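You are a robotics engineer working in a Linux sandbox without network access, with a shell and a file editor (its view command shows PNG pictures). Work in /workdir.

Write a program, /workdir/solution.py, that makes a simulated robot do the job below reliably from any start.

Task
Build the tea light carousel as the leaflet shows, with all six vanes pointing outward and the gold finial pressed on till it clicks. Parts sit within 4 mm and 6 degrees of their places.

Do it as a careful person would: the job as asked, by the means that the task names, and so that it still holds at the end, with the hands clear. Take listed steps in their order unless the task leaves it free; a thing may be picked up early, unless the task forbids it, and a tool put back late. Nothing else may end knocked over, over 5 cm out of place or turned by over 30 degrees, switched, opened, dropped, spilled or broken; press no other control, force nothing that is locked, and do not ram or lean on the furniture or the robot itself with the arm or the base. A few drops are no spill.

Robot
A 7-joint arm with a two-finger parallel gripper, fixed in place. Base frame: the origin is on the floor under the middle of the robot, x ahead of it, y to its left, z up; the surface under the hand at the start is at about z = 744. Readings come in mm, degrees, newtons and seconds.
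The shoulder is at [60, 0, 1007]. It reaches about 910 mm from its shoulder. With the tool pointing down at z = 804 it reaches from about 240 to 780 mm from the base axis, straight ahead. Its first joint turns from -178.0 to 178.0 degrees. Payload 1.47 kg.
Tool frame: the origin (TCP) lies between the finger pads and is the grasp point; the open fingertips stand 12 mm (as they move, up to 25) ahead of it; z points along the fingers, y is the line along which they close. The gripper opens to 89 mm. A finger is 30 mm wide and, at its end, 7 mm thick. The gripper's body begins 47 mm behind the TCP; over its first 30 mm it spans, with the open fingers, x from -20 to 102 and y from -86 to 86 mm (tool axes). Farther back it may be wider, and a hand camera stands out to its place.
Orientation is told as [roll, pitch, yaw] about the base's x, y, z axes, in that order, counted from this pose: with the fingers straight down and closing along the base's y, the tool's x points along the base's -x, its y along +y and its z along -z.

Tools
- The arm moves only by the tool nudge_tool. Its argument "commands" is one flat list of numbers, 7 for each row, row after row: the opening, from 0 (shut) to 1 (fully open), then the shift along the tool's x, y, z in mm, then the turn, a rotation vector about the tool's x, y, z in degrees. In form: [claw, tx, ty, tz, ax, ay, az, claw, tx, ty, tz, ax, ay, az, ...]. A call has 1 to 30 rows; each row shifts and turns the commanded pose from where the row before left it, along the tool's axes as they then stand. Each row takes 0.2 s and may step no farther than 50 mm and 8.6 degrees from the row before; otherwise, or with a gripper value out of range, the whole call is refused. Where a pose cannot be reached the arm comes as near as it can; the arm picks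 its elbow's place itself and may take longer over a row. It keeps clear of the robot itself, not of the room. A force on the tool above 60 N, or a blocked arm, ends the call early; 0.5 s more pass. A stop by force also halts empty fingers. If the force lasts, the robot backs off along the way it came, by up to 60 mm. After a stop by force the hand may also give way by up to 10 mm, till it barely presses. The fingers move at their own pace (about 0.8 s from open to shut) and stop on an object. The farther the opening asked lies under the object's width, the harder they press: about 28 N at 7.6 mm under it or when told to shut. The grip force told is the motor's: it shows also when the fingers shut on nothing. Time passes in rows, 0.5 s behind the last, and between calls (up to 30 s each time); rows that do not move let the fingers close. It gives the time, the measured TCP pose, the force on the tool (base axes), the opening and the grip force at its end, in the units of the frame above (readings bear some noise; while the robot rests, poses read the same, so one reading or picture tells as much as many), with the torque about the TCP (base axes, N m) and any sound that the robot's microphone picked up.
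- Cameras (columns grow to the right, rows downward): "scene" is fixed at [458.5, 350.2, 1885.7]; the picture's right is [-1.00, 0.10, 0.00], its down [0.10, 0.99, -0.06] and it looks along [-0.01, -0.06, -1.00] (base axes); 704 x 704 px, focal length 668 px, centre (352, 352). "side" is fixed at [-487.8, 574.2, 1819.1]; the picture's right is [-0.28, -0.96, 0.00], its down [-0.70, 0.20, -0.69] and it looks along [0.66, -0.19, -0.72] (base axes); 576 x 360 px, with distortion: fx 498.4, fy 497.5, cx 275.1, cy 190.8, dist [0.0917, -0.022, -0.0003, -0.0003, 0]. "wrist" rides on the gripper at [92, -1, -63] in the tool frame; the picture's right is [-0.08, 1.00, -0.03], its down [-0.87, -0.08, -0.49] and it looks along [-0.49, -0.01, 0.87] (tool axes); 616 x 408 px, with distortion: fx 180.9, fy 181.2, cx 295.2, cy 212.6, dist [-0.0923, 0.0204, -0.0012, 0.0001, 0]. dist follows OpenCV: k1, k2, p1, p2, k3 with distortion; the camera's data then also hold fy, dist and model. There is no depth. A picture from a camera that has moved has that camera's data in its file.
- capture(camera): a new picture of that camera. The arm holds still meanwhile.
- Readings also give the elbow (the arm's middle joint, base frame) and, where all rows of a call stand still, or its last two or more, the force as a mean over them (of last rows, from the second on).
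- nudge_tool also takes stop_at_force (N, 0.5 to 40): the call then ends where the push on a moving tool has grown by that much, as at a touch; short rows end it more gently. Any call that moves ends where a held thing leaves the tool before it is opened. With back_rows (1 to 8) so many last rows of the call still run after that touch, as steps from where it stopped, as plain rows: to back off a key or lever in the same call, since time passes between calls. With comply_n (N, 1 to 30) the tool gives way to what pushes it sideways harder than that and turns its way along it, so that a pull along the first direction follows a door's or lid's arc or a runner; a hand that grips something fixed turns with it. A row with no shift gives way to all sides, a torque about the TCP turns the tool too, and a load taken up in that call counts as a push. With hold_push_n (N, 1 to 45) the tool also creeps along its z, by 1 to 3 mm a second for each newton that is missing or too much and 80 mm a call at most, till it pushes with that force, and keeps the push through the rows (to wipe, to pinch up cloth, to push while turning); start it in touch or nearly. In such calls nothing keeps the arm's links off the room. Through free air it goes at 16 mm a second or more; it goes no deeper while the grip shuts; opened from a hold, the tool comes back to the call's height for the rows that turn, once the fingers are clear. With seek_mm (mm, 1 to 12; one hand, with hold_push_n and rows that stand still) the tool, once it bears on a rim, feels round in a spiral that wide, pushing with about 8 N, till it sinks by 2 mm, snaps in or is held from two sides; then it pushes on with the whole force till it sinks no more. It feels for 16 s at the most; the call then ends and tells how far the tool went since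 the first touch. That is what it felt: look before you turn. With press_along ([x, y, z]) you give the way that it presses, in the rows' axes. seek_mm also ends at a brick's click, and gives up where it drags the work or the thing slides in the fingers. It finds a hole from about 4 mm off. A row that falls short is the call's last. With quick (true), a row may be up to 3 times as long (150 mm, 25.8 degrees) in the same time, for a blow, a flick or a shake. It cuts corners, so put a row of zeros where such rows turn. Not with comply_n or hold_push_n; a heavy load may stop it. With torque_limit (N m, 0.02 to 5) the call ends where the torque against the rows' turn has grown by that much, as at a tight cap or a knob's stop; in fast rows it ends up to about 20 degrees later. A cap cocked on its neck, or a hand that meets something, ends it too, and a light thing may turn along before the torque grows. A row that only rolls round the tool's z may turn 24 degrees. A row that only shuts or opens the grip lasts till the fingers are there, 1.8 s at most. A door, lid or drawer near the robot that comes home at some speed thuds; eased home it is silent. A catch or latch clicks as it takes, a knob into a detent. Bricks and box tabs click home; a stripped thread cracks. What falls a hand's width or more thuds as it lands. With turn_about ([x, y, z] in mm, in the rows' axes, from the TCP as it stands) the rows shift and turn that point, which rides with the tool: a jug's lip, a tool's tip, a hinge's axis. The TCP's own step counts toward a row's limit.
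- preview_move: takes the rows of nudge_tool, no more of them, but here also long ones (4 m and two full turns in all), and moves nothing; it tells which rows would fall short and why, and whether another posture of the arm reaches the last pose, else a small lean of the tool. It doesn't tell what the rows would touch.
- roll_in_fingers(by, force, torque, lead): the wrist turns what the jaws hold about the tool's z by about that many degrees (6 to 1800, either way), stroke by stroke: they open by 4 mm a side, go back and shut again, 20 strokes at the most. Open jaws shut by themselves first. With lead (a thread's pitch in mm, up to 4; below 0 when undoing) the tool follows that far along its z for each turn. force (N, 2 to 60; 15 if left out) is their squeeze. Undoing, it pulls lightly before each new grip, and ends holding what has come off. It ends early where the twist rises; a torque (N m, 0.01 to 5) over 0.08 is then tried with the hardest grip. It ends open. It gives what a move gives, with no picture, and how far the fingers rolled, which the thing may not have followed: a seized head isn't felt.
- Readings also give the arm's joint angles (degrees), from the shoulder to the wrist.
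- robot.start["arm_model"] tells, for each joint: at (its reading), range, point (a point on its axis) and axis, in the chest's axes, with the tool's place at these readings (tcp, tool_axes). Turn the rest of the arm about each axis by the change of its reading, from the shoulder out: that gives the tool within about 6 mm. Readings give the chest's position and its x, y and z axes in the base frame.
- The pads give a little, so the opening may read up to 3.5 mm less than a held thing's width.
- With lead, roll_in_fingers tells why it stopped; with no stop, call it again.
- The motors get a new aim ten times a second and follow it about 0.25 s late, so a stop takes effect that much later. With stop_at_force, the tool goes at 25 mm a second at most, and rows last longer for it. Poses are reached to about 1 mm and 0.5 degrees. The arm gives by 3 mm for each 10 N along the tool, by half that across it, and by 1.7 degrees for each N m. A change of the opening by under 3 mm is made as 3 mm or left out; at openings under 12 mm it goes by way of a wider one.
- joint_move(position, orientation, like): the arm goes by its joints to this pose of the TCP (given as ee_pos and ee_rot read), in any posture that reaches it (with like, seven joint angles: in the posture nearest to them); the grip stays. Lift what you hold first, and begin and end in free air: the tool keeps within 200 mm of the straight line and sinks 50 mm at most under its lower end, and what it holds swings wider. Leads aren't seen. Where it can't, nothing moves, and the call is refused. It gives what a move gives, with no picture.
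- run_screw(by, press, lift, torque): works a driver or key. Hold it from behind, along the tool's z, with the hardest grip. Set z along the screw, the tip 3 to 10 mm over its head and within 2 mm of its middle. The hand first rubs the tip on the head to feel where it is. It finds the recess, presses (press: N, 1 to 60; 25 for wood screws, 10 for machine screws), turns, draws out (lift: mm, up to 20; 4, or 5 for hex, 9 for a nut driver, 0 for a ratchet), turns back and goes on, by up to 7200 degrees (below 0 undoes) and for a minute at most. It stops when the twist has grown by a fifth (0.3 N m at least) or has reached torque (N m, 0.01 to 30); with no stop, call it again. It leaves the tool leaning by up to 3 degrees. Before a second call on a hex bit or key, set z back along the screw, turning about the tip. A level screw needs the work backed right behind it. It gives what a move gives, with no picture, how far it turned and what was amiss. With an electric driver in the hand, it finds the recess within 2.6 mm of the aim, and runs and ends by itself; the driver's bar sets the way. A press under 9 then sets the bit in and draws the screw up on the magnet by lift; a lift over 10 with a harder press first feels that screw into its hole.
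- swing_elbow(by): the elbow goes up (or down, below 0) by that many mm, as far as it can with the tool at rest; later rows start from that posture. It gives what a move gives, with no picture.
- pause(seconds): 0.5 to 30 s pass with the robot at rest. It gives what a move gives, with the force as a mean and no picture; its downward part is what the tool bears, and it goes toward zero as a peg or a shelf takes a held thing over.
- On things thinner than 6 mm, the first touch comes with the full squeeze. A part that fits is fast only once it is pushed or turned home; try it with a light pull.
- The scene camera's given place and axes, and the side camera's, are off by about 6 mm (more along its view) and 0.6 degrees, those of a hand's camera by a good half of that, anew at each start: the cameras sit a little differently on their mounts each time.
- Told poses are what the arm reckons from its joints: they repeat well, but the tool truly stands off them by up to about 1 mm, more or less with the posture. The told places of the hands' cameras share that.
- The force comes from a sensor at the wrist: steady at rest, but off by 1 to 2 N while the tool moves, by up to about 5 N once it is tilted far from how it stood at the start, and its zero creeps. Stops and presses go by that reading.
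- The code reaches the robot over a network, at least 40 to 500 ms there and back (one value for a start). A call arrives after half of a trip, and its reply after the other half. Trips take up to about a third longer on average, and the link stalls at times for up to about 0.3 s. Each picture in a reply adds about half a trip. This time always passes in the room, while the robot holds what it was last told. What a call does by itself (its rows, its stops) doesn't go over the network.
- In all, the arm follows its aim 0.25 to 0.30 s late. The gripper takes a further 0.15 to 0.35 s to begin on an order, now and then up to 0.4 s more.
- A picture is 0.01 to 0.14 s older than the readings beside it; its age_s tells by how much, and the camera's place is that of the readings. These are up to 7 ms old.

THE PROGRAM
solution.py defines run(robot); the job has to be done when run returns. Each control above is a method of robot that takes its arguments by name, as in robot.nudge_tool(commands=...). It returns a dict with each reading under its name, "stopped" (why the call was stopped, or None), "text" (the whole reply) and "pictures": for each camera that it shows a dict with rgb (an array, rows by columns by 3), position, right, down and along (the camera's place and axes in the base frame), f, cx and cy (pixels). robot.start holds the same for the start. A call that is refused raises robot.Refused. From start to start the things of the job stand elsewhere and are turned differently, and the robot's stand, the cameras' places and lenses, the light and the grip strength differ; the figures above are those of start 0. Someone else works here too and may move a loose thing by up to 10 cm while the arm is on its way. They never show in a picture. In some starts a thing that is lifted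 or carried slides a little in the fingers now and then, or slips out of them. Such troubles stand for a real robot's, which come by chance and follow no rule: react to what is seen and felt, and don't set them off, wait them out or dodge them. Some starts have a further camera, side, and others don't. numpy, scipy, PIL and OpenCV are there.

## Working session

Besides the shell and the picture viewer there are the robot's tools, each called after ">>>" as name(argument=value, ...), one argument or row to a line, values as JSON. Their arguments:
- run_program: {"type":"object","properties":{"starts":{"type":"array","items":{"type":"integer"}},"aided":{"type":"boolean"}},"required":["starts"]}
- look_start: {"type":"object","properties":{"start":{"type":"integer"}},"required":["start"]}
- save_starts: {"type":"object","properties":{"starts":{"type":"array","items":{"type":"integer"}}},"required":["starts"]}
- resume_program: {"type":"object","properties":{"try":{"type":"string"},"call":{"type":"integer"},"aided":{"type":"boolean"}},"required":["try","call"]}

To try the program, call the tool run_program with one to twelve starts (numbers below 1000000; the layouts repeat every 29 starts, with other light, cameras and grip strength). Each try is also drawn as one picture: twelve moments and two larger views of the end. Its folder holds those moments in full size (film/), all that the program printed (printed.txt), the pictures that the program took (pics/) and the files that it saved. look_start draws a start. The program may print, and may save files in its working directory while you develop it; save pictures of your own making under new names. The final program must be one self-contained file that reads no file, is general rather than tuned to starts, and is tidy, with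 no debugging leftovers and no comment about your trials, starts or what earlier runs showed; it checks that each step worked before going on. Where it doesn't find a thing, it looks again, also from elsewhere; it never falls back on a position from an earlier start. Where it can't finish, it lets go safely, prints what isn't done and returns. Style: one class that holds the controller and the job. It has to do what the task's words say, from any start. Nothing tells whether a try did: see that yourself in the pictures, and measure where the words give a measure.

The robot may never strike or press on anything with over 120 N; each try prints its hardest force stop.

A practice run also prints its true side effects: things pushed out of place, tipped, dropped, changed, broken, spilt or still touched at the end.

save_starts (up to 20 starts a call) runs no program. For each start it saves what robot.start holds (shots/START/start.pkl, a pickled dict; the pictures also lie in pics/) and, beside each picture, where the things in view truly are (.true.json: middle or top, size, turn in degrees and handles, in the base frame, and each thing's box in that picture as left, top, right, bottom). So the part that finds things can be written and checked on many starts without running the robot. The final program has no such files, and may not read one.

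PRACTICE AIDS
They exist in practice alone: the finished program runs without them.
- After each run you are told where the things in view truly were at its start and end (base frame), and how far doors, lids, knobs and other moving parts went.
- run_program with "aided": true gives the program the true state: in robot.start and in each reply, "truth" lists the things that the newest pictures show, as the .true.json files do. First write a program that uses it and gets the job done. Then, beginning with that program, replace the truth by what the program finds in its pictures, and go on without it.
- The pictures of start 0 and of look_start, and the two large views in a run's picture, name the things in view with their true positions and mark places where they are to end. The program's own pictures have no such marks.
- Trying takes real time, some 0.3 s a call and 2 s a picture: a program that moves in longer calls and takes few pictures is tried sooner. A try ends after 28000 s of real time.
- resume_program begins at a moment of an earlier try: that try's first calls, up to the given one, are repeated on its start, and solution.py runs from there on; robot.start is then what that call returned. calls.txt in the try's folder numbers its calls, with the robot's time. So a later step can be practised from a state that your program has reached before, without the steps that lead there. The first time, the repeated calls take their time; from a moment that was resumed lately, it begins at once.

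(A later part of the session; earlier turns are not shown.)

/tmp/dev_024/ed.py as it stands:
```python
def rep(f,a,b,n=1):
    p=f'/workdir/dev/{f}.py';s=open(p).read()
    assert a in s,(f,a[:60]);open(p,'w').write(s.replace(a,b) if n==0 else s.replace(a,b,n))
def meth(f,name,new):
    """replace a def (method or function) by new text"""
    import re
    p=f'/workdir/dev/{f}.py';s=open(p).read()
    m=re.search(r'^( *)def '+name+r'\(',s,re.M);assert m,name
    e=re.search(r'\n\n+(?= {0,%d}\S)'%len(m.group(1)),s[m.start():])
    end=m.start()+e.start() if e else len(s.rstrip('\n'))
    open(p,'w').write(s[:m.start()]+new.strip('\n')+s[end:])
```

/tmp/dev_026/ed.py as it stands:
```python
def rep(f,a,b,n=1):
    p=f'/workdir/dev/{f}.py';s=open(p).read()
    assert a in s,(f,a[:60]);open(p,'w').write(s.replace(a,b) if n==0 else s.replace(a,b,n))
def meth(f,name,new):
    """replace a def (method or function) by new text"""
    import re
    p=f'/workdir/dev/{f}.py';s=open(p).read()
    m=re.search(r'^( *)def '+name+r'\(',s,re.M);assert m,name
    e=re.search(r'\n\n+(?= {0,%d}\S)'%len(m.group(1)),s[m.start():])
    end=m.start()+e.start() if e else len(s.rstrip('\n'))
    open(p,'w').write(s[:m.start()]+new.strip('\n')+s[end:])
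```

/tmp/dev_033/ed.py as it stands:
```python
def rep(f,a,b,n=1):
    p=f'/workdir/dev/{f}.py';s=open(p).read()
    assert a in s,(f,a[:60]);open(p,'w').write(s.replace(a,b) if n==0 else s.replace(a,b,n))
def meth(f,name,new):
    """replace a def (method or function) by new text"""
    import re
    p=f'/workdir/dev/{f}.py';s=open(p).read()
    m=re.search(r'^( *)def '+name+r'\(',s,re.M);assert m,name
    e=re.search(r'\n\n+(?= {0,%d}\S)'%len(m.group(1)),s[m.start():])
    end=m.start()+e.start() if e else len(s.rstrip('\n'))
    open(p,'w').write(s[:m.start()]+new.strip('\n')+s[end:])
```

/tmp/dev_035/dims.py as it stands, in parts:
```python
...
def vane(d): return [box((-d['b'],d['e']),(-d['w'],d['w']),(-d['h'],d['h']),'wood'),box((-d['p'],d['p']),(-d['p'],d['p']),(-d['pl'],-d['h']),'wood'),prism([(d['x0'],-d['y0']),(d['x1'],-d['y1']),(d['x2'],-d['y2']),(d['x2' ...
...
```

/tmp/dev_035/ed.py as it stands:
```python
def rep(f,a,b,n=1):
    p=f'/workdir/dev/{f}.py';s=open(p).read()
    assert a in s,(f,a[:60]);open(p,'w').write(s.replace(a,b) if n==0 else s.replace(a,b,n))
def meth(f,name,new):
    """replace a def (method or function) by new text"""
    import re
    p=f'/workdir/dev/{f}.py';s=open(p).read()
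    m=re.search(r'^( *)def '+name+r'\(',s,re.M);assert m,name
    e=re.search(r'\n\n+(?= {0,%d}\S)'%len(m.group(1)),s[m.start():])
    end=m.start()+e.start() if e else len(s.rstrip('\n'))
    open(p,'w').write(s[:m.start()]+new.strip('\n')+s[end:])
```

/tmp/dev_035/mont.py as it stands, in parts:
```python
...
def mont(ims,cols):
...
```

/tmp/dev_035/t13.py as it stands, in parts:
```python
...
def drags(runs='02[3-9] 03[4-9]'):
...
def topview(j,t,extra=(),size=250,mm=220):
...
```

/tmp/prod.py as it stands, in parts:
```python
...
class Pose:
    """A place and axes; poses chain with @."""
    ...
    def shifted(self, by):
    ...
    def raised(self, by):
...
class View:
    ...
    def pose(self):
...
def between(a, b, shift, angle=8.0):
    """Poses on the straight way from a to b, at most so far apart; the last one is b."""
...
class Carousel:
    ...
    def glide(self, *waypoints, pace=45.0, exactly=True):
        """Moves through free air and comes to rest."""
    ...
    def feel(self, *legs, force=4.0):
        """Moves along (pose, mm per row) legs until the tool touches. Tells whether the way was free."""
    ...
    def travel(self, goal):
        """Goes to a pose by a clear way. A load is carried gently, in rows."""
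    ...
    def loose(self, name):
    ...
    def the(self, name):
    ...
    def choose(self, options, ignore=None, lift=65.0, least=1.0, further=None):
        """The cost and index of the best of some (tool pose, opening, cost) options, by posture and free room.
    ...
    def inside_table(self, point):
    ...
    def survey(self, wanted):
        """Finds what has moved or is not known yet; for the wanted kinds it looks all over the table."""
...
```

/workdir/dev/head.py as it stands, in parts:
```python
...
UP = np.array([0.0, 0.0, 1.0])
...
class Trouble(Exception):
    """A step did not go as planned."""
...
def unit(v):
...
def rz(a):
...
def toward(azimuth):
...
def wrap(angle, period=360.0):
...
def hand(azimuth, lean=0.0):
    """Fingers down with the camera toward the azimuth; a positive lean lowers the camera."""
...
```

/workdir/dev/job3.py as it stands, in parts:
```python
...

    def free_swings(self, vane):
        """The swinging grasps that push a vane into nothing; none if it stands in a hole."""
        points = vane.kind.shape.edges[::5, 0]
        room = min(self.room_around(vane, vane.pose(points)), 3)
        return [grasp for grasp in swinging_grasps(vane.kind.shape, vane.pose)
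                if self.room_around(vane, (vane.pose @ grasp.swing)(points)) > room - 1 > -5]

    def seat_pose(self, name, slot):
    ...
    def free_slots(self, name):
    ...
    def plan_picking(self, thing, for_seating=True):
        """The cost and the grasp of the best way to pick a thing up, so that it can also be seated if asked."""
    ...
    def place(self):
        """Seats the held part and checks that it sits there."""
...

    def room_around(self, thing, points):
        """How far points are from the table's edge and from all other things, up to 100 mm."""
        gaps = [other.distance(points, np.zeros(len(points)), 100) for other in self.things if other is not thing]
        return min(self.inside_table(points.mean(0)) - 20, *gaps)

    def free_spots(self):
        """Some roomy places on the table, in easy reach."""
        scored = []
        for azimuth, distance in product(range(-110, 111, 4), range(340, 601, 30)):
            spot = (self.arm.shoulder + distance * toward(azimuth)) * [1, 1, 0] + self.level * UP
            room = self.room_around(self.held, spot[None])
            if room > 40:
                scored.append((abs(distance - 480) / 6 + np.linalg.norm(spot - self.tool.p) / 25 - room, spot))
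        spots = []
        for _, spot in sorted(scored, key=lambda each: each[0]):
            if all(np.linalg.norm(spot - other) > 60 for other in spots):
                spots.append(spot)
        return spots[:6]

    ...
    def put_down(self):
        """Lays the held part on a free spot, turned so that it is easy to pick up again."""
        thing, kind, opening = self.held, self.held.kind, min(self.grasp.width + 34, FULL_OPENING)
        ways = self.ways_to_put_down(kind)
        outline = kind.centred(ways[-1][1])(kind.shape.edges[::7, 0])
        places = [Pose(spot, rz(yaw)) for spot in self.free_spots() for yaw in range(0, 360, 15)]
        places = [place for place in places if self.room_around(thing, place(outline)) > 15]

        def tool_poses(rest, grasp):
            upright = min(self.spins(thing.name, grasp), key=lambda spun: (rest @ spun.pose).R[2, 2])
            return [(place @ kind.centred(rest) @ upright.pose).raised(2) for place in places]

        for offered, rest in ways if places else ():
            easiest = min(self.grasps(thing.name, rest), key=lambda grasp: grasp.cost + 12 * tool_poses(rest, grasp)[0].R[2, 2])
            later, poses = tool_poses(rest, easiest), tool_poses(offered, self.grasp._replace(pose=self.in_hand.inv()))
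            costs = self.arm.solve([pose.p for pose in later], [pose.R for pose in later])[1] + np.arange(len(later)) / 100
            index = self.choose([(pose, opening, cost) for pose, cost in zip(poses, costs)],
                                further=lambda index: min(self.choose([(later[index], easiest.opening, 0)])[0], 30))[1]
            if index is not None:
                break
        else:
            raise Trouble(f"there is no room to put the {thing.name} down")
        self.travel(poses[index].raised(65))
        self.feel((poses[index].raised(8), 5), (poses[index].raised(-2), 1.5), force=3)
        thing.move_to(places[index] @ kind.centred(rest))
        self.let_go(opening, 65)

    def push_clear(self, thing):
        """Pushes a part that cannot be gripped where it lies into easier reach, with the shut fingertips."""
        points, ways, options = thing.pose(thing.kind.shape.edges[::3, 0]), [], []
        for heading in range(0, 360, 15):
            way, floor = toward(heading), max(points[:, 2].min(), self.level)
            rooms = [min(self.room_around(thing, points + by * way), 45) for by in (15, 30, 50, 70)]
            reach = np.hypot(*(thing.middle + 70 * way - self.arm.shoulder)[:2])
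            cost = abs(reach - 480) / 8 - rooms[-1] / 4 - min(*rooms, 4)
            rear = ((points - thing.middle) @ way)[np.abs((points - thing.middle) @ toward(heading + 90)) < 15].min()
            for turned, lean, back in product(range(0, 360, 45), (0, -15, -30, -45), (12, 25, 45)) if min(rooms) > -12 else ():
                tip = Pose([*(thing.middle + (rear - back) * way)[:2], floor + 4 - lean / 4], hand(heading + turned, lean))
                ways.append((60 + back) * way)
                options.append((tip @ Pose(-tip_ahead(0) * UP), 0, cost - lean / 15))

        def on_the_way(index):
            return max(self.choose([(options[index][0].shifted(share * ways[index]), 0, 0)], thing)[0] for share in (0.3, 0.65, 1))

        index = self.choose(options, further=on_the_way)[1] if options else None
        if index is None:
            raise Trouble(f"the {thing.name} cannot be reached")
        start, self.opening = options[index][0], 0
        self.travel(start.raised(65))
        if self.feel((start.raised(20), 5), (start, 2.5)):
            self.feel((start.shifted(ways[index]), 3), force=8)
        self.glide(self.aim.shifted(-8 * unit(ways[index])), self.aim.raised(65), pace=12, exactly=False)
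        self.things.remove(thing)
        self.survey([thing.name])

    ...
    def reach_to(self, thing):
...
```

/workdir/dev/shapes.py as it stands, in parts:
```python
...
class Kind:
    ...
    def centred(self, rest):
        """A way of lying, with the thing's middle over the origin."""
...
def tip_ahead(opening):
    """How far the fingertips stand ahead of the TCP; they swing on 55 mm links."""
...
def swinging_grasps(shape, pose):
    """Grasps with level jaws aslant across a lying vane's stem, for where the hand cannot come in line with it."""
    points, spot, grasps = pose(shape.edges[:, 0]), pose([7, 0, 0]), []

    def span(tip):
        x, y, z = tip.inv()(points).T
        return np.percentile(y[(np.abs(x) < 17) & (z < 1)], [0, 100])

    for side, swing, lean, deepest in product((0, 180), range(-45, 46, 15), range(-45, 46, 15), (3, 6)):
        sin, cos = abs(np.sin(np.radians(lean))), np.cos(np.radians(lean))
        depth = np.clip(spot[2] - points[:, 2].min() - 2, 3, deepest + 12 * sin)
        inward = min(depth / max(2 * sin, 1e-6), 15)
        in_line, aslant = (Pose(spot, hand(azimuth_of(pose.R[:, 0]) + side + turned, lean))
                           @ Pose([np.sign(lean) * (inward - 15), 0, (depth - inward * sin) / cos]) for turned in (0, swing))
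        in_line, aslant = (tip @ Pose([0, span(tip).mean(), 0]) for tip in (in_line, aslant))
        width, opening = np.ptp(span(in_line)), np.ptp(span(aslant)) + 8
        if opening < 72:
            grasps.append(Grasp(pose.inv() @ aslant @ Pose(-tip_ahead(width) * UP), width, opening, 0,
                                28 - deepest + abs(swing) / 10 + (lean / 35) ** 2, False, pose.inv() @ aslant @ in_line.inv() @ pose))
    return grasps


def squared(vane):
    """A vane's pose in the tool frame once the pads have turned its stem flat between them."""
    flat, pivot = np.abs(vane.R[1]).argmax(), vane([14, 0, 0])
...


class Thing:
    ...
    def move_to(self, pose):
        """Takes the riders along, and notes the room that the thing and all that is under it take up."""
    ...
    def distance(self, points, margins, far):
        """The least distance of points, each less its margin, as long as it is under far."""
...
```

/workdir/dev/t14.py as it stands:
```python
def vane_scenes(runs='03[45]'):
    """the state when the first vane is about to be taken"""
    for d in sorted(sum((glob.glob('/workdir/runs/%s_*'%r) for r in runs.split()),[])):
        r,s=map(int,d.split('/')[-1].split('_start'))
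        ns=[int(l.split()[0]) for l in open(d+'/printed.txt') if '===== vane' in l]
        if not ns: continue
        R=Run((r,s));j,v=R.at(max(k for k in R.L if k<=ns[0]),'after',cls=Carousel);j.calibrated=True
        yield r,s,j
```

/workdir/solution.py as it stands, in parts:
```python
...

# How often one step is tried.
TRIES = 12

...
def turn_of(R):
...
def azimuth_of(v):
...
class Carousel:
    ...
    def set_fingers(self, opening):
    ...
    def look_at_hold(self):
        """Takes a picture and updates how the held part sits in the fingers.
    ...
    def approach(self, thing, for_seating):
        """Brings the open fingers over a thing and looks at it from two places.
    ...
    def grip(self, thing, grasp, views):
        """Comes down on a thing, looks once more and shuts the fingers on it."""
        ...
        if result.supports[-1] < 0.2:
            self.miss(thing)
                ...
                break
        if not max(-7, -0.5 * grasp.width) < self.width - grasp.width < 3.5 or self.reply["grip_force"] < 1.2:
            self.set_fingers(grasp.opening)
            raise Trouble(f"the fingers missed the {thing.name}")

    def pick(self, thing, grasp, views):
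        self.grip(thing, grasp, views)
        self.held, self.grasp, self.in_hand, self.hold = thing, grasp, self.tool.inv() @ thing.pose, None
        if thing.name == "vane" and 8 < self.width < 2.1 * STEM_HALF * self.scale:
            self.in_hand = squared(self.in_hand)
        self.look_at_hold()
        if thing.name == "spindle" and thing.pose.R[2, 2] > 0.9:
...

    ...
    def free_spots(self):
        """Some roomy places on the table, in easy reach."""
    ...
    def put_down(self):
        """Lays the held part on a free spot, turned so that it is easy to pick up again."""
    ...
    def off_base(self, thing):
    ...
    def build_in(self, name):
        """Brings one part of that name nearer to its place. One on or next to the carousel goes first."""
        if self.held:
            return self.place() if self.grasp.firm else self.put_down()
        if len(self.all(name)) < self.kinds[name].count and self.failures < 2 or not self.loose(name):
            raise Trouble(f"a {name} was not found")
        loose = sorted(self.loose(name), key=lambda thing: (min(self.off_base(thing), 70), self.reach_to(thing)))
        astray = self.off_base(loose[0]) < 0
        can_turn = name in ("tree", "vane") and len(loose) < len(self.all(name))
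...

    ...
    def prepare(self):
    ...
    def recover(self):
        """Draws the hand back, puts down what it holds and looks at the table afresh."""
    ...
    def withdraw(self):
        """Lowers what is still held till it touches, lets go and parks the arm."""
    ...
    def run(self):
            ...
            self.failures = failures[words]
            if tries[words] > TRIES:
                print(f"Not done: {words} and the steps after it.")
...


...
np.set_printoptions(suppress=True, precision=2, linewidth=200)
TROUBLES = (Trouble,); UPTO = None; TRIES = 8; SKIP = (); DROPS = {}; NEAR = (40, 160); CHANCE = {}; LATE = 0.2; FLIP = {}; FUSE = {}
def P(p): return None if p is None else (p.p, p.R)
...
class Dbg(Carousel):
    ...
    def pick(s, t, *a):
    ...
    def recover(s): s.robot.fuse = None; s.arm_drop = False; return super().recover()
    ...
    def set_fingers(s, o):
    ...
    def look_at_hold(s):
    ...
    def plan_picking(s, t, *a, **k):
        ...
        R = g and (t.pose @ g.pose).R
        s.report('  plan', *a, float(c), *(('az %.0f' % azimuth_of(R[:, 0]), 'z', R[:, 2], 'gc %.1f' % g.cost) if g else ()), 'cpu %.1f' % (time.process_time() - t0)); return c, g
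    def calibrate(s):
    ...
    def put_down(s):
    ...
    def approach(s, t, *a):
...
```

```bash
cd /workdir; python3 - <<'E'
exec(open('/workdir/dev/ed.py').read())
meth('job3','free_swings','''    def free_swings(self, vane):
        """The swinging grasps that push a vane into nothing. An upright one stands in a hole and cannot swing."""
        grasps = swinging_grasps(vane.kind.shape, vane.pose) if vane.pose.R[2, 2] < 0.98 else ()
        return [grasp for grasp in grasps if self.intrusion(vane, vane.pose @ grasp.swing) < 1]''')
meth('job3','room_around','''    def room_around(self, thing, points):
        """How far points are from the table's edge and from each other thing, up to 100 mm."""
        gaps = [other.distance(points, np.zeros(len(points)), 100) for other in self.things if other is not thing]
        return np.array([self.inside_table(points.mean(0)) - 20, *gaps])

    def intrusion(self, thing, pose):
        """How much deeper than now a thing would get into the room of another if it were at a pose."""
        now, then = (np.minimum(self.room_around(thing, each(thing.kind.shape.edges[::5, 0])), 3) for each in (thing.pose, pose))
        return (now - then).max()''')
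rep('job3','room = self.room_around(self.held, spot[None])','room = self.room_around(self.held, spot[None]).min()')
rep('job3','self.room_around(thing, place(outline)) > 15','self.room_around(thing, place(outline)).min() > 15')
rep('job3','min(self.room_around(thing, points + by * way), 45)','min(*self.room_around(thing, points + by * way), 45)')
E
cat >> dev/t14.py <<'E'
def fan(j,k):
    hub=j.the('hub');out=unit((hub.pose.p-j.arm.shoulder)*[1,1,0])
    for t in sorted(j.loose('vane'),key=lambda t:-j.reach_to(t))[:k]:
        slot=max(j.free_slots('vane'),key=lambda s:j.seat_pose('vane',s).p@out);t.move_to(j.seat_pose('vane',slot));t.bearer,t.slot=hub,slot;hub.riders.append(t)
def scatter(j,t,rng,rests=(0,1),by=100,tight=None):
    p0=t.middle.copy()
    for _ in range(3000):
        p=Pose([*(p0[:2]+by*rng.random()**.5*toward(rng.uniform(0,360))[:2]),j.level],rz(rng.uniform(0,360)))@t.kind.centred(t.kind.rests[rng.choice(rests)])
        r=j.room_around(t,p(t.kind.shape.edges[::3,0])).min()
        if 0<r<(tight or 1e9) and np.hypot(*(p.p-j.arm.shoulder)[:2])<830: t.move_to(p);return True
E
time dev/x "
exec(open('dev/t13.py').read());exec(open('dev/t14.py').read())
ims=[];C=Counter()
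for r,s,j in vane_scenes():
    for t in j.loose('vane'):
        c,g=j.plan_picking(t,False);k='none' if not g else 'swing' if g.swing else 'plain';C[k]+=1
        if not g: im=topview(j,t);cv2.putText(im,f'{s}',(3,14),0,0.5,(0,255,0));ims.append(im)
print(C);cv2.imwrite('v/a.png',mont(ims,min(6,len(ims))))
"
```

```text
Counter({'plain': 139, 'swing': 4, 'none': 1})
real	1m14.624s
user	1m14.344s
sys	0m0.188s
```

View /workdir/v/a.png

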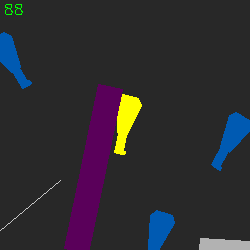

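```bash
cd /workdir; python3 - <<'E'
exec(open('/workdir/dev/ed.py').read())
meth('job3','push_clear','''    def cost_of_shift(self, thing, shift):
        """How bad it would be to push a part so far: for what is in its way, and for gripping it there."""
        was, cost = thing.pose, max(self.intrusion(thing, thing.pose.shifted(share * shift)) for share in (0.25, 0.5, 0.75, 1))
        if cost > 15:
            return np.inf
        thing.move_to(was.shifted(shift))
        cost += min(self.plan_picking(thing, False)[0], 80) / 2 + ((self.reach_to(thing) - 550) / 100) ** 2
        cost -= self.room_around(thing, thing.pose.p[None]).min() / 8
        thing.move_to(was)
        return cost

    def plan_pushing(self, thing):
        """Where the shut fingertips come down behind a part, and their way. They aim at a vane's stem, which stands highest."""
        target, ways, options = thing.pose([5, 0, 0]) if thing.name == "vane" else thing.middle, [], []
        points = thing.pose(thing.kind.shape.edges[::3, 0])
        floor = max(points[:, 2].min(), self.level)
        for heading in range(0, 360, 15):
            way, across = toward(heading), toward(heading + 90)
            cost = self.cost_of_shift(thing, 60 * way)
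            for aside, back in ((0, 12), (0, 25), (0, 45), (-9, 14), (9, 14)) if np.isfinite(cost) else ():
                rear = ((points - target) @ way)[np.abs((points - target) @ across - aside) < 15].min()
                x, y, _ = target + aside * across + (rear - back) * way
                for turned, lean in product((90, 270) if aside else range(0, 360, 45), (20, 0, -15, -30, -45)):
                    tip = Pose([x, y, floor + 4 + abs(lean) / 4], hand(heading + turned, lean))
                    ways.append((55 + back) * way)
                    options.append((tip @ Pose(-tip_ahead(0) * UP), 0, cost + abs(lean) / 10 + abs(wrap(turned - 90, 180)) / 30))

        def on_the_way(index):
            return max(self.choose([(options[index][0].shifted(share * ways[index]), 0, 0)], thing)[0] for share in (0.3, 0.65, 1))

        index = self.choose(options, further=on_the_way)[1] if options else None
        if index is None:
            raise Trouble(f"the {thing.name} cannot be reached")
        return options[index][0], ways[index]

    def push_clear(self, thing):
        """Pushes a part that cannot be gripped where it lies to a better place, and finds it again."""
        (start, way), self.opening = self.plan_pushing(thing), 0
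        self.travel(start.raised(65))
        if self.feel((start.raised(20), 5), (start, 2.5)):
            self.feel((start.shifted(way), 3), force=8)
        self.glide(self.aim.shifted(-8 * unit(way)), self.aim.raised(65), pace=12, exactly=False)
        self.things.remove(thing)
        self.survey([thing.name])''')
E
cat >> dev/t13.py <<'E'
def pushview(j,t,label,size=250,mm=170):
    try: st,way=j.plan_pushing(t)
    except Trouble: st=None
    im=topview(j,t,[t.pose.shifted(way)] if st else [],size,mm);k=size/2/mm;c=t.middle[:2];px=lambda p:np.round((np.asarray(p)[...,:2]-c)*[k,-k]+size/2).astype(np.int32)
    for so in t.kind.shape.solids: cv2.fillConvexPoly(im,cv2.convexHull(px(t.pose(so.corners))),(0,255,255))
    ok=None
    if st:
        for p in (st,st.shifted(way)): cv2.polylines(im,[px(p([(-15,-6.5,24),(15,-6.5,24),(15,6.5,24),(-15,6.5,24)]))],True,(255,255,255))
        was=t.pose;t.move_to(was.shifted(way));ok=bool(j.plan_picking(t,False)[1]);t.move_to(was)
    cv2.putText(im,f'{label} {ok}',(3,14),0,0.5,(0,255,0));return im
E
time dev/x "
exec(open('dev/t13.py').read())
ims=[]
for r,s,n,j,t in drags():
    if not j.plan_picking(t,False)[1]: t0=time.time();ims.append(pushview(j,t,f'{r} {s} {n}'));print('%.0f'%(time.time()-t0),end=' ')
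cv2.imwrite('v/a.png',mont(ims,6))
"
```

```text
22 14 32 33 20 19 23 57 46 19 19 6 10 12 13 14 13 17 
real	7m0.936s
user	7m0.124s
sys	0m0.431s
```

View /workdir/v/a.png

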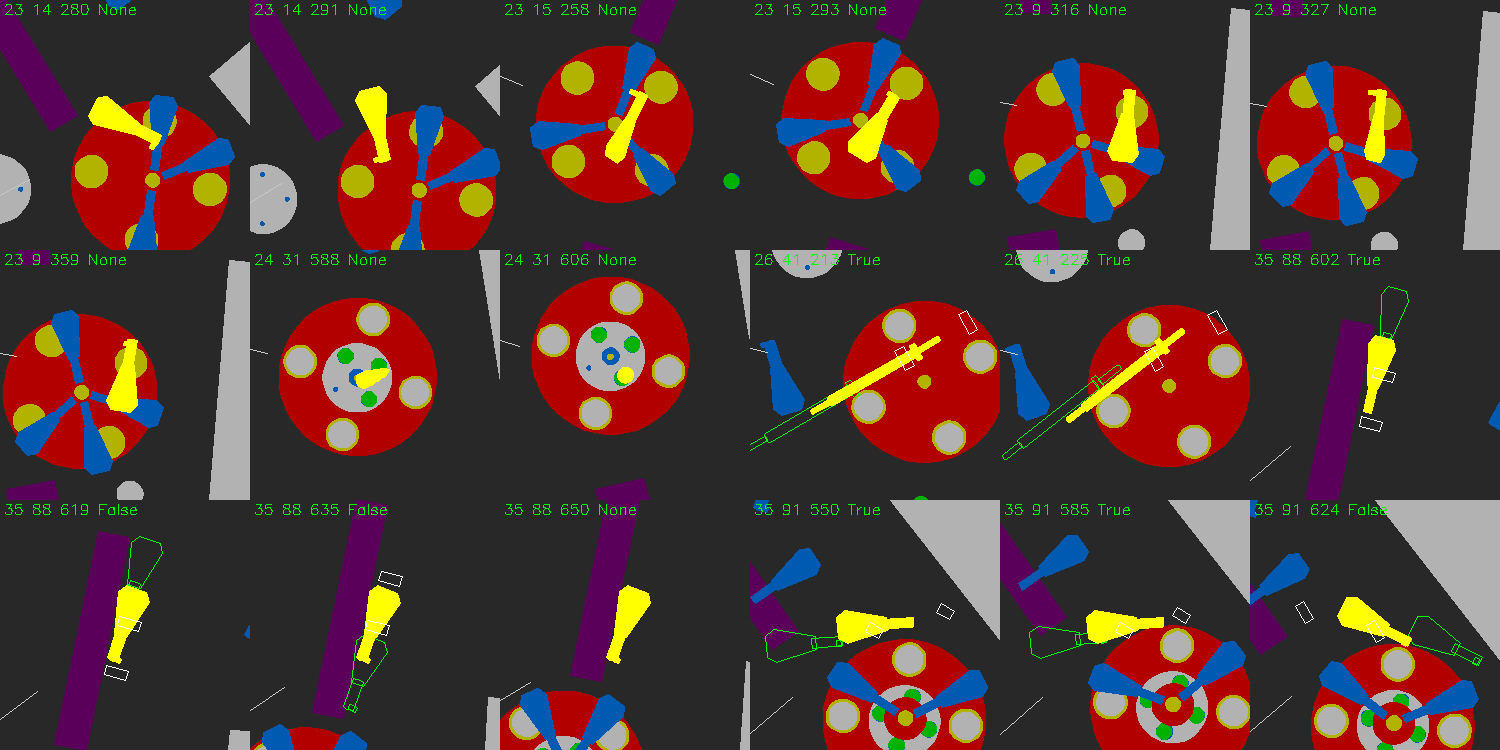

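```bash
cd /workdir; python3 - <<'E'
exec(open('/workdir/dev/ed.py').read())
meth('job3','plan_pushing','''    def plan_pushing(self, thing):
        """Where the shut fingertips come down behind a part, and their way, which may veer off a neighbour.

        They aim at a vane's stem, which stands highest."""
        target, ways, options = thing.pose([5, 0, 0]) if thing.name == "vane" else thing.middle, [], []
        points = thing.pose(thing.kind.shape.edges[::3, 0])
        floor = max(points[:, 2].min(), self.level)
        costs = {heading: self.cost_of_shift(thing, 60 * toward(heading)) for heading in range(0, 360, 15)}
        for heading, (veer, back) in product(costs, ((0, 12), (0, 25), (0, 45), (-30, 12), (30, 12))):
            ahead, across, aside = toward(heading - veer), toward(heading - veer + 90), 0.3 * veer
            rear = ((points - target) @ ahead)[np.abs((points - target) @ across - aside) < 15].min()
            x, y, _ = target + aside * across + (rear - back) * ahead
            for turned, lean in product((90, 270) if veer else range(0, 360, 45), (20, 0, -15, -30, -45)):
                tip = Pose([x, y, floor + 4 + abs(lean) / 4], hand(heading - veer + turned, lean))
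                ways.append((55 + back) * toward(heading))
                options.append((tip @ Pose(-tip_ahead(0) * UP), 0, costs[heading] + abs(lean) / 10 + abs(wrap(turned - 90, 180)) / 30))

        def on_the_way(index):
            return max(self.choose([(options[index][0].shifted(share * ways[index]), 0, 0)], thing)[0] for share in (0.3, 0.65, 1))

        index = self.choose(options, further=on_the_way)[1]
        if index is None:
            raise Trouble(f"the {thing.name} cannot be reached")
        return options[index][0], ways[index]''')
E
(time dev/x "
exec(open('dev/t13.py').read())
ims=[]
for r,s,n,j,t in drags('035'):
    if s==88: ims.append(pushview(j,t,f'{r} {s} {n}'))
cv2.imwrite('v/b.png',mont(ims,4))
" ) 2>&1 | grep -v '^$' &
timeout 560 dev/x "
exec(open('dev/t13.py').read());exec(open('dev/t14.py').read())
ims=[];C=Counter();rng=np.random.default_rng(1);t0=time.time()
for r,s,j in vane_scenes():
    for t in j.loose('vane')[:5]:
        was=t.pose
        if not scatter(j,t,rng,tight=8): continue
        c,g=j.plan_picking(t,False);k='none' if not g else 'swing' if g.swing else 'plain';C[k]+=1
        if not g: ims.append(pushview(j,t,s))
        t.move_to(was)
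    if time.time()-t0>470 or len(ims)>17: break
print(C);cv2.imwrite('v/a.png',mont(ims[:18],min(6,len(ims))))
"; wait; python3 -c "
import cv2,numpy as np
a,b=cv2.imread('/workdir/v/a.png'),cv2.imread('/workdir/v/b.png');cv2.imwrite('/workdir/v/a.png',np.vstack([np.pad(b,((0,0),(0,a.shape[1]-b.shape[1]),(0,0))),a]))"
```

```text
real	0m43.917s
user	0m43.454s
sys	0m0.116s
Counter({'plain': 105, 'none': 13, 'swing': 1})
```

View /workdir/v/a.png

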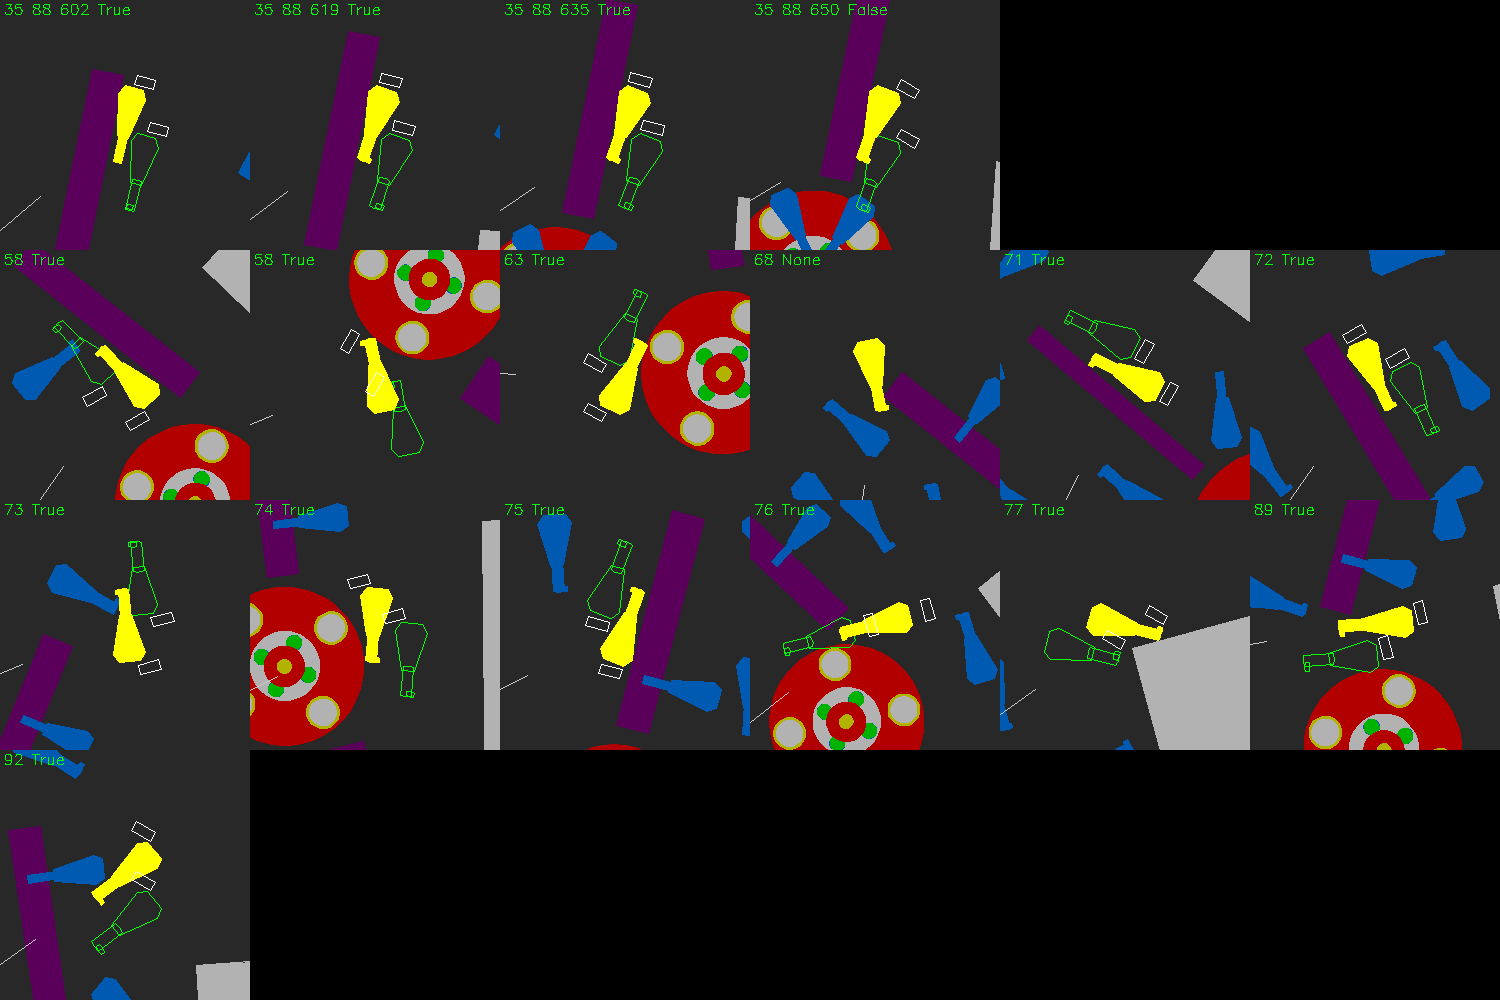

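```bash
cd /workdir; python3 - <<'E'
exec(open('/workdir/dev/ed.py').read())
rep('shapes','points, spot, grasps = pose(shape.edges[:, 0]), pose([7, 0, 0]), []','points, grasps = pose(shape.edges[:, 0]), []')
rep('shapes','''    for side, swing, lean, deepest in product((0, 180), range(-45, 46, 15), range(-45, 46, 15), (3, 6)):
        sin, cos = abs(np.sin(np.radians(lean))), np.cos(np.radians(lean))
''','''    for side, swing, lean, (along, deepest) in product((0, 180), range(-45, 46, 15), range(-45, 46, 15), ((7, 6), (7, 3), (25, 4))):
        spot, sin, cos = pose([along, 0, 0]), abs(np.sin(np.radians(lean))), np.cos(np.radians(lean))
''')
rep('shapes','28 - deepest + abs(swing) / 10','26 - deepest + along / 4 + abs(swing) / 10')
rep('shapes','''def squared(vane):''','''def pushed(shape, pose, contact, way):
    """Poses of a lying thing while a fingertip that sticks to it at a point goes its way."""
    for _ in range(5):
        arm = (contact - pose(shape.middle)) * [1, 1, 0]
        angle = np.degrees(np.cross(arm, way / 5)[2] / (arm @ arm + shape.radius ** 2 / 2))
        pose, contact = Pose(contact + way / 5, rz(angle)) @ pose.shifted(-contact), contact + way / 5
        yield pose


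def squared(vane):''')
meth('job3','cost_of_shift','''    def pushes(self, thing):
        """Ways to push a part, the most promising first: the fingers' heading, place and way, and where the part ends.

        A push may veer off a neighbour. It aims at a vane's stem, which stands highest."""
        handle = [5, 0, 0] if thing.name == "vane" else thing.kind.shape.middle
        target, points, scored = thing.pose(handle), thing.pose(thing.kind.shape.edges[::3, 0]), []
        for heading, veer in product(range(0, 360, 15), (0, -30, 30)):
            middle, way = target + 0.3 * veer * toward(heading + 90), 55 * toward(heading + veer)
            contact = min(points[np.abs((points - middle) @ toward(heading + 90)) < 15], key=toward(heading).dot)
            place = Pose([*middle[:2], max(points[:, 2].min(), self.level)], rz(heading))([(contact - middle) @ toward(heading), 0, 0])
            poses = list(pushed(thing.kind.shape, thing.pose, contact, way))
            intrusion, end = max(self.intrusion(thing, pose) for pose in poses), poses[-1](handle)
            merit = self.room_around(thing, end[None]).min() / 4 - (np.linalg.norm(end - self.arm.shoulder) / 100 - 5.5) ** 2
            if intrusion < 15:
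                scored.append((merit - intrusion / 2 + 2 * self.failures * self.chance.random(), (heading, place, way, poses[-1])))
        return [push for _, push in sorted(scored, key=lambda each: -each[0])]

    def can_grip_at(self, thing, pose):
        was = thing.pose
        thing.move_to(pose)
        grasp = self.plan_picking(thing, False)[1]
        thing.move_to(was)
        return grasp is not None''')
meth('job3','plan_pushing','''    def plan_pushing(self, thing):
        """The tool's path for the first push that the shut fingers have room for, if possible one that frees the part."""
        fallback = None
        for heading, place, way, result in self.pushes(thing):
            paths, options = [], []
            for turned, lean, back in product(range(0, 360, 45), (20, 0, -15, -30, -45), (12, 25, 45)):
                touch = Pose(place + (4 + abs(lean) / 4) * UP, hand(heading + turned, lean)) @ Pose(-tip_ahead(0) * UP)
                paths.append([touch.shifted(by) for by in (-back * toward(heading), -7 * toward(heading), way - 7 * toward(heading))])
                options.append((paths[-1][0], 0, abs(lean) / 10 + abs(wrap(turned - 90, 180)) / 30 + back / 20))
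            index = self.choose(options, further=lambda index: max(self.choose([(pose, 0, 0)], thing)[0]
                                                                   for pose in between(*paths[index][1:], 20)))[1]
            if index is not None and self.can_grip_at(thing, result):
                self.result = result  #D
                return paths[index]
            if index is not None and not fallback:
                self.result = result  #D
                fallback = paths[index]
        return fallback''')
meth('job3','push_clear','''    def push_clear(self, thing):
        """Pushes a part that cannot be gripped where it lies to a better place, and finds it again."""
        path, self.opening = self.plan_pushing(thing), 0
        if not path:
            raise Trouble(f"the {thing.name} cannot be reached")
        start, touch, end = path
        self.travel(start.raised(65))
        if self.feel((start.raised(20), 5), (start, 2.5)):
            self.feel((touch, 3), (end, 3), force=8)
        self.glide(self.aim.shifted(8 * unit(touch.p - end.p)), self.aim.raised(65), pace=12, exactly=False)
        self.things.remove(thing)
        self.survey([thing.name])''')
meth('t13','pushview','''def pushview(j,t,label,size=250,mm=170):
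    t0=time.time();path=j.plan_pushing(t);t0=time.time()-t0
    im=topview(j,t,[j.result] if path else [],size,mm);k=size/2/mm;c=t.middle[:2];px=lambda p:np.round((np.asarray(p)[...,:2]-c)*[k,-k]+size/2).astype(np.int32)
    for so in t.kind.shape.solids: cv2.fillConvexPoly(im,cv2.convexHull(px(t.pose(so.corners))),(0,255,255))
    for p in path[::2] if path else (): cv2.polylines(im,[px(p([(-15,-6.5,24),(15,-6.5,24),(15,6.5,24),(-15,6.5,24)]))],True,(255,255,255))
    cv2.putText(im,f'{label} {path and j.can_grip_at(t,j.result)} {t0:.0f}s',(3,14),0,0.5,(0,255,0));return im''')
E
cat > /tmp/mc.sh <<'E'
(dev/x "
exec(open('dev/t13.py').read())
ims=[]
for r,s,n,j,t in drags('035'):
    if s==88 or s==91 and n>560: ims.append(pushview(j,t,f'{r} {s} {n}'))
cv2.imwrite('v/b.png',mont(ims,6))
" ) 2>&1 | grep -v '^$' &
timeout 570 dev/x "
exec(open('dev/t13.py').read());exec(open('dev/t14.py').read())
ims=[];C=Counter();rng=np.random.default_rng(1);t0=time.time()
for r,s,j in vane_scenes():
    for t in j.loose('vane')[:5]:
        was=t.pose
        if not scatter(j,t,rng,tight=8): continue
        c,g=j.plan_picking(t,False);k='none' if not g else 'swing' if g.swing else 'plain';C[k]+=1
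        if not g: ims.append(pushview(j,t,s))
        t.move_to(was)
    if time.time()-t0>470 or len(ims)>17: break
print(C);cv2.imwrite('v/a.png',mont(ims[:18],6))
"; wait; python3 -c "
import cv2,numpy as np
a,b=cv2.imread('/workdir/v/a.png'),cv2.imread('/workdir/v/b.png');cv2.imwrite('/workdir/v/a.png',np.vstack([b,np.pad(a,((0,0),(0,b.shape[1]-a.shape[1]),(0,0)))]))"
E
time bash /tmp/mc.sh
```

```text
Counter({'plain': 105, 'none': 11, 'swing': 3})
real	2m24.489s
user	3m29.903s
sys	0m0.532s
```

View /workdir/v/a.png

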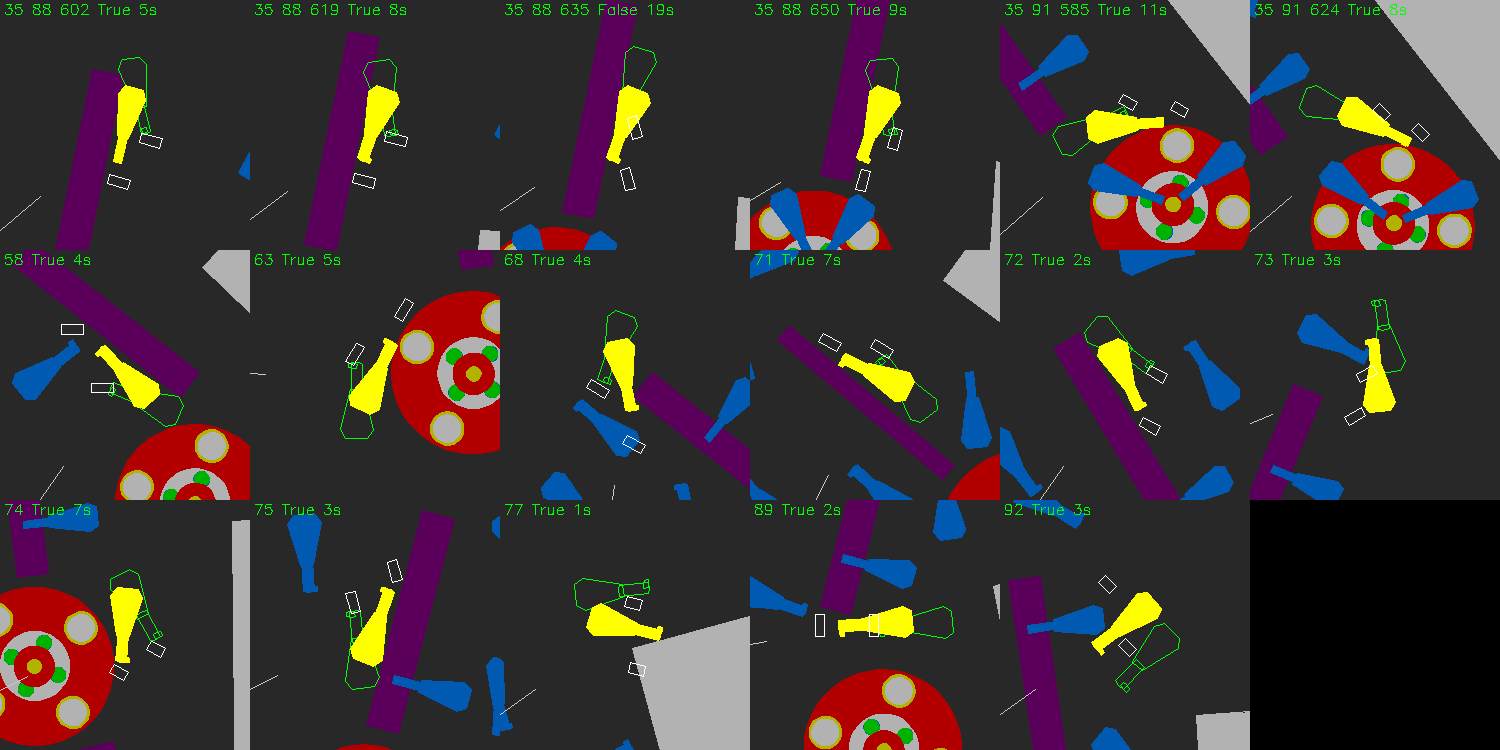

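```bash
cd /workdir; python3 - <<'E'
exec(open('/workdir/dev/ed.py').read())
rep('job3','''        if not max(-7, -0.5 * grasp.width) < self.width - grasp.width < 3.5 or self.reply["grip_force"] < 1.2:
''','''        least = min(grasp.width / 2, 6) if thing.name == "vane" else grasp.width - 7
        if not least < self.width < grasp.width + 3.5 or self.reply["grip_force"] < 1.2:
''')
rep('job3','''        self.grip(thing, grasp, views)
        self.held, self.grasp,''','''        self.grip(thing, grasp, views)
        if grasp.swing:
            thing.move_to(thing.pose @ grasp.swing)
            grasp = grasp._replace(width=self.width)
        self.held, self.grasp,''')
rep('job3','''        """Brings one part of that name nearer to its place. One on or next to the carousel goes first."""''',
'''        """Brings one part of that name nearer to its place.

        One on or next to the carousel goes first. Far vanes go before near ones, as the fan will bar the way to them."""''')
rep('job3','''        loose = sorted(self.loose(name), key=lambda thing: (min(self.off_base(thing), 70), self.reach_to(thing)))
''','''        order = -1 if name == "vane" else 1
        loose = sorted(self.loose(name), key=lambda thing: (min(self.off_base(thing), 70), order * self.reach_to(thing)))
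''')
rep('job3','if tries[words] > TRIES:','if tries[words] + failures[words] > TRIES:')
rep('head','''# How often one step is tried.
TRIES = 12''','''# How often one step is begun; a failure counts twice.
TRIES = 26''')
rep('dbg','TRIES = 8','TRIES = 18')
rep('dbg',"'gc %.1f' % g.cost)","'gc %.1f' % g.cost, 'SWING %.0f' % np.linalg.norm(turn_of(g.swing.R)) if g.swing else '')")
E
cat dev/mk.py
cat > /tmp/test_swing.py <<'E'
class Dbg(Dbg):
    want = None; only = False
    def grasps(s, name, pose): return [] if s.only else super().grasps(name, pose)
    def free_swings(s, v):
        G = super().free_swings(v)
        if not s.want: return G
        sw, ln, al = s.want
        return [g._replace(cost=abs(np.linalg.norm(turn_of(g.swing.R)) - sw) / 2 + abs(np.degrees(np.arccos(min(1, -(v.pose @ g.pose).R[2, 2]))) - ln) / 2 + al * g.cost + i / 100) for i, g in enumerate(G)]
    def plan_picking(s, t, *a):
        s.only = bool(s.want)
        try: return super().plan_picking(t, *a)
        finally: s.only = False
    def pushes(s, t):
        P = super().pushes(t); h = azimuth_of(t.pose.R[:, 0])
        return [p for p in P if abs(wrap(p[0] - h)) < 16 and abs(wrap(azimuth_of(p[2]) - h)) > 24]
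    def run(s):
        s.prepare(); rng = np.random.default_rng(int(s.level * 1e4))
        for k in range(9):
            try:
                L = sorted([t for t in s.loose('vane') if t.pose.R[2, 2] < 0.98], key=lambda t: (t.pose.R[2, 2] > 0.5, -s.reach_to(t))); t = L[0]
                s.want = None
                if k >= 6:
                    t = L[k % len(L)]; s.approach(t, False); p0 = t.pose; s.push_clear(t); t = min(s.loose('vane'), key=lambda t: np.linalg.norm(t.pose.p - s.result.p)); s.approach(t, False)
                    print('RES push up %.2f' % p0.R[2, 2], *[(np.round(rz(-azimuth_of(p0.R[:, 0])) @ (p.p - p0.p))[:2], round(wrap(azimuth_of(p.R[:, 0]) - azimuth_of(p0.R[:, 0])))) for p in (s.result, t.pose)], 'up %.2f' % t.pose.R[2, 2]); continue
                s.want = (rng.choice([15, 30, 45, 45]), rng.choice([0, 15, 30, 30, 45, 45]), rng.choice([0.5, 0.5, -0.5]))
                g, _, v = s.approach(t, False); up = t.pose.R[2, 2]
                words = 'up %.2f r %.0f sw %.0f lean %.0f %s w %.1f' % (up, np.hypot(*(t.pose.p - s.arm.shoulder)[:2]), np.linalg.norm(turn_of(g.swing.R)), np.degrees(np.arcsin(-(t.pose @ g.pose).R[2, 0])), 'neck' if s.want[2] < 0 else 'butt', g.width)
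                print('RES try', words); s.want = None
                s.pick(t, g, v); print('RES   held %.1f' % s.width); s.look_at_hold()
                if k in (2, 4):
                    spot = s.free_spots()[0]; s.travel(Pose(spot + 110 * UP, hand(azimuth_of(spot)))); s.held = None; s.set_fingers(60); s.things.remove(t); s.survey(['vane'])
                else: s.put_down()
            except Trouble as e:
                print('RES   FAIL', e); s.want = None; s.recover()
        s.withdraw()
E
python3 dev/mk.py "$(cat /tmp/test_swing.py)"; python3 -m py_compile solution.py
```

```text
import sys
def rd(f): return open(f'/workdir/dev/{f}.py').read().rstrip('\n')+'\n'
def prod(): return '\n\n'.join(rd(f) for f in ['head','geom','shapes','kin','view','job1'])+rd('job2')+rd('job3')
if __name__=='__main__':
    if sys.argv[1:]==['final']: text=''.join(l for l in prod().splitlines(True) if not l.endswith('#D\n'))+'\n\ndef run(robot):\n    Carousel(robot).run()\n'
    else: text=prod()+'\n\n'+rd('dbg')+'\n'+'\n'.join(sys.argv[1:])+'\n'
    open('/workdir/solution.py','w').write(text)
```

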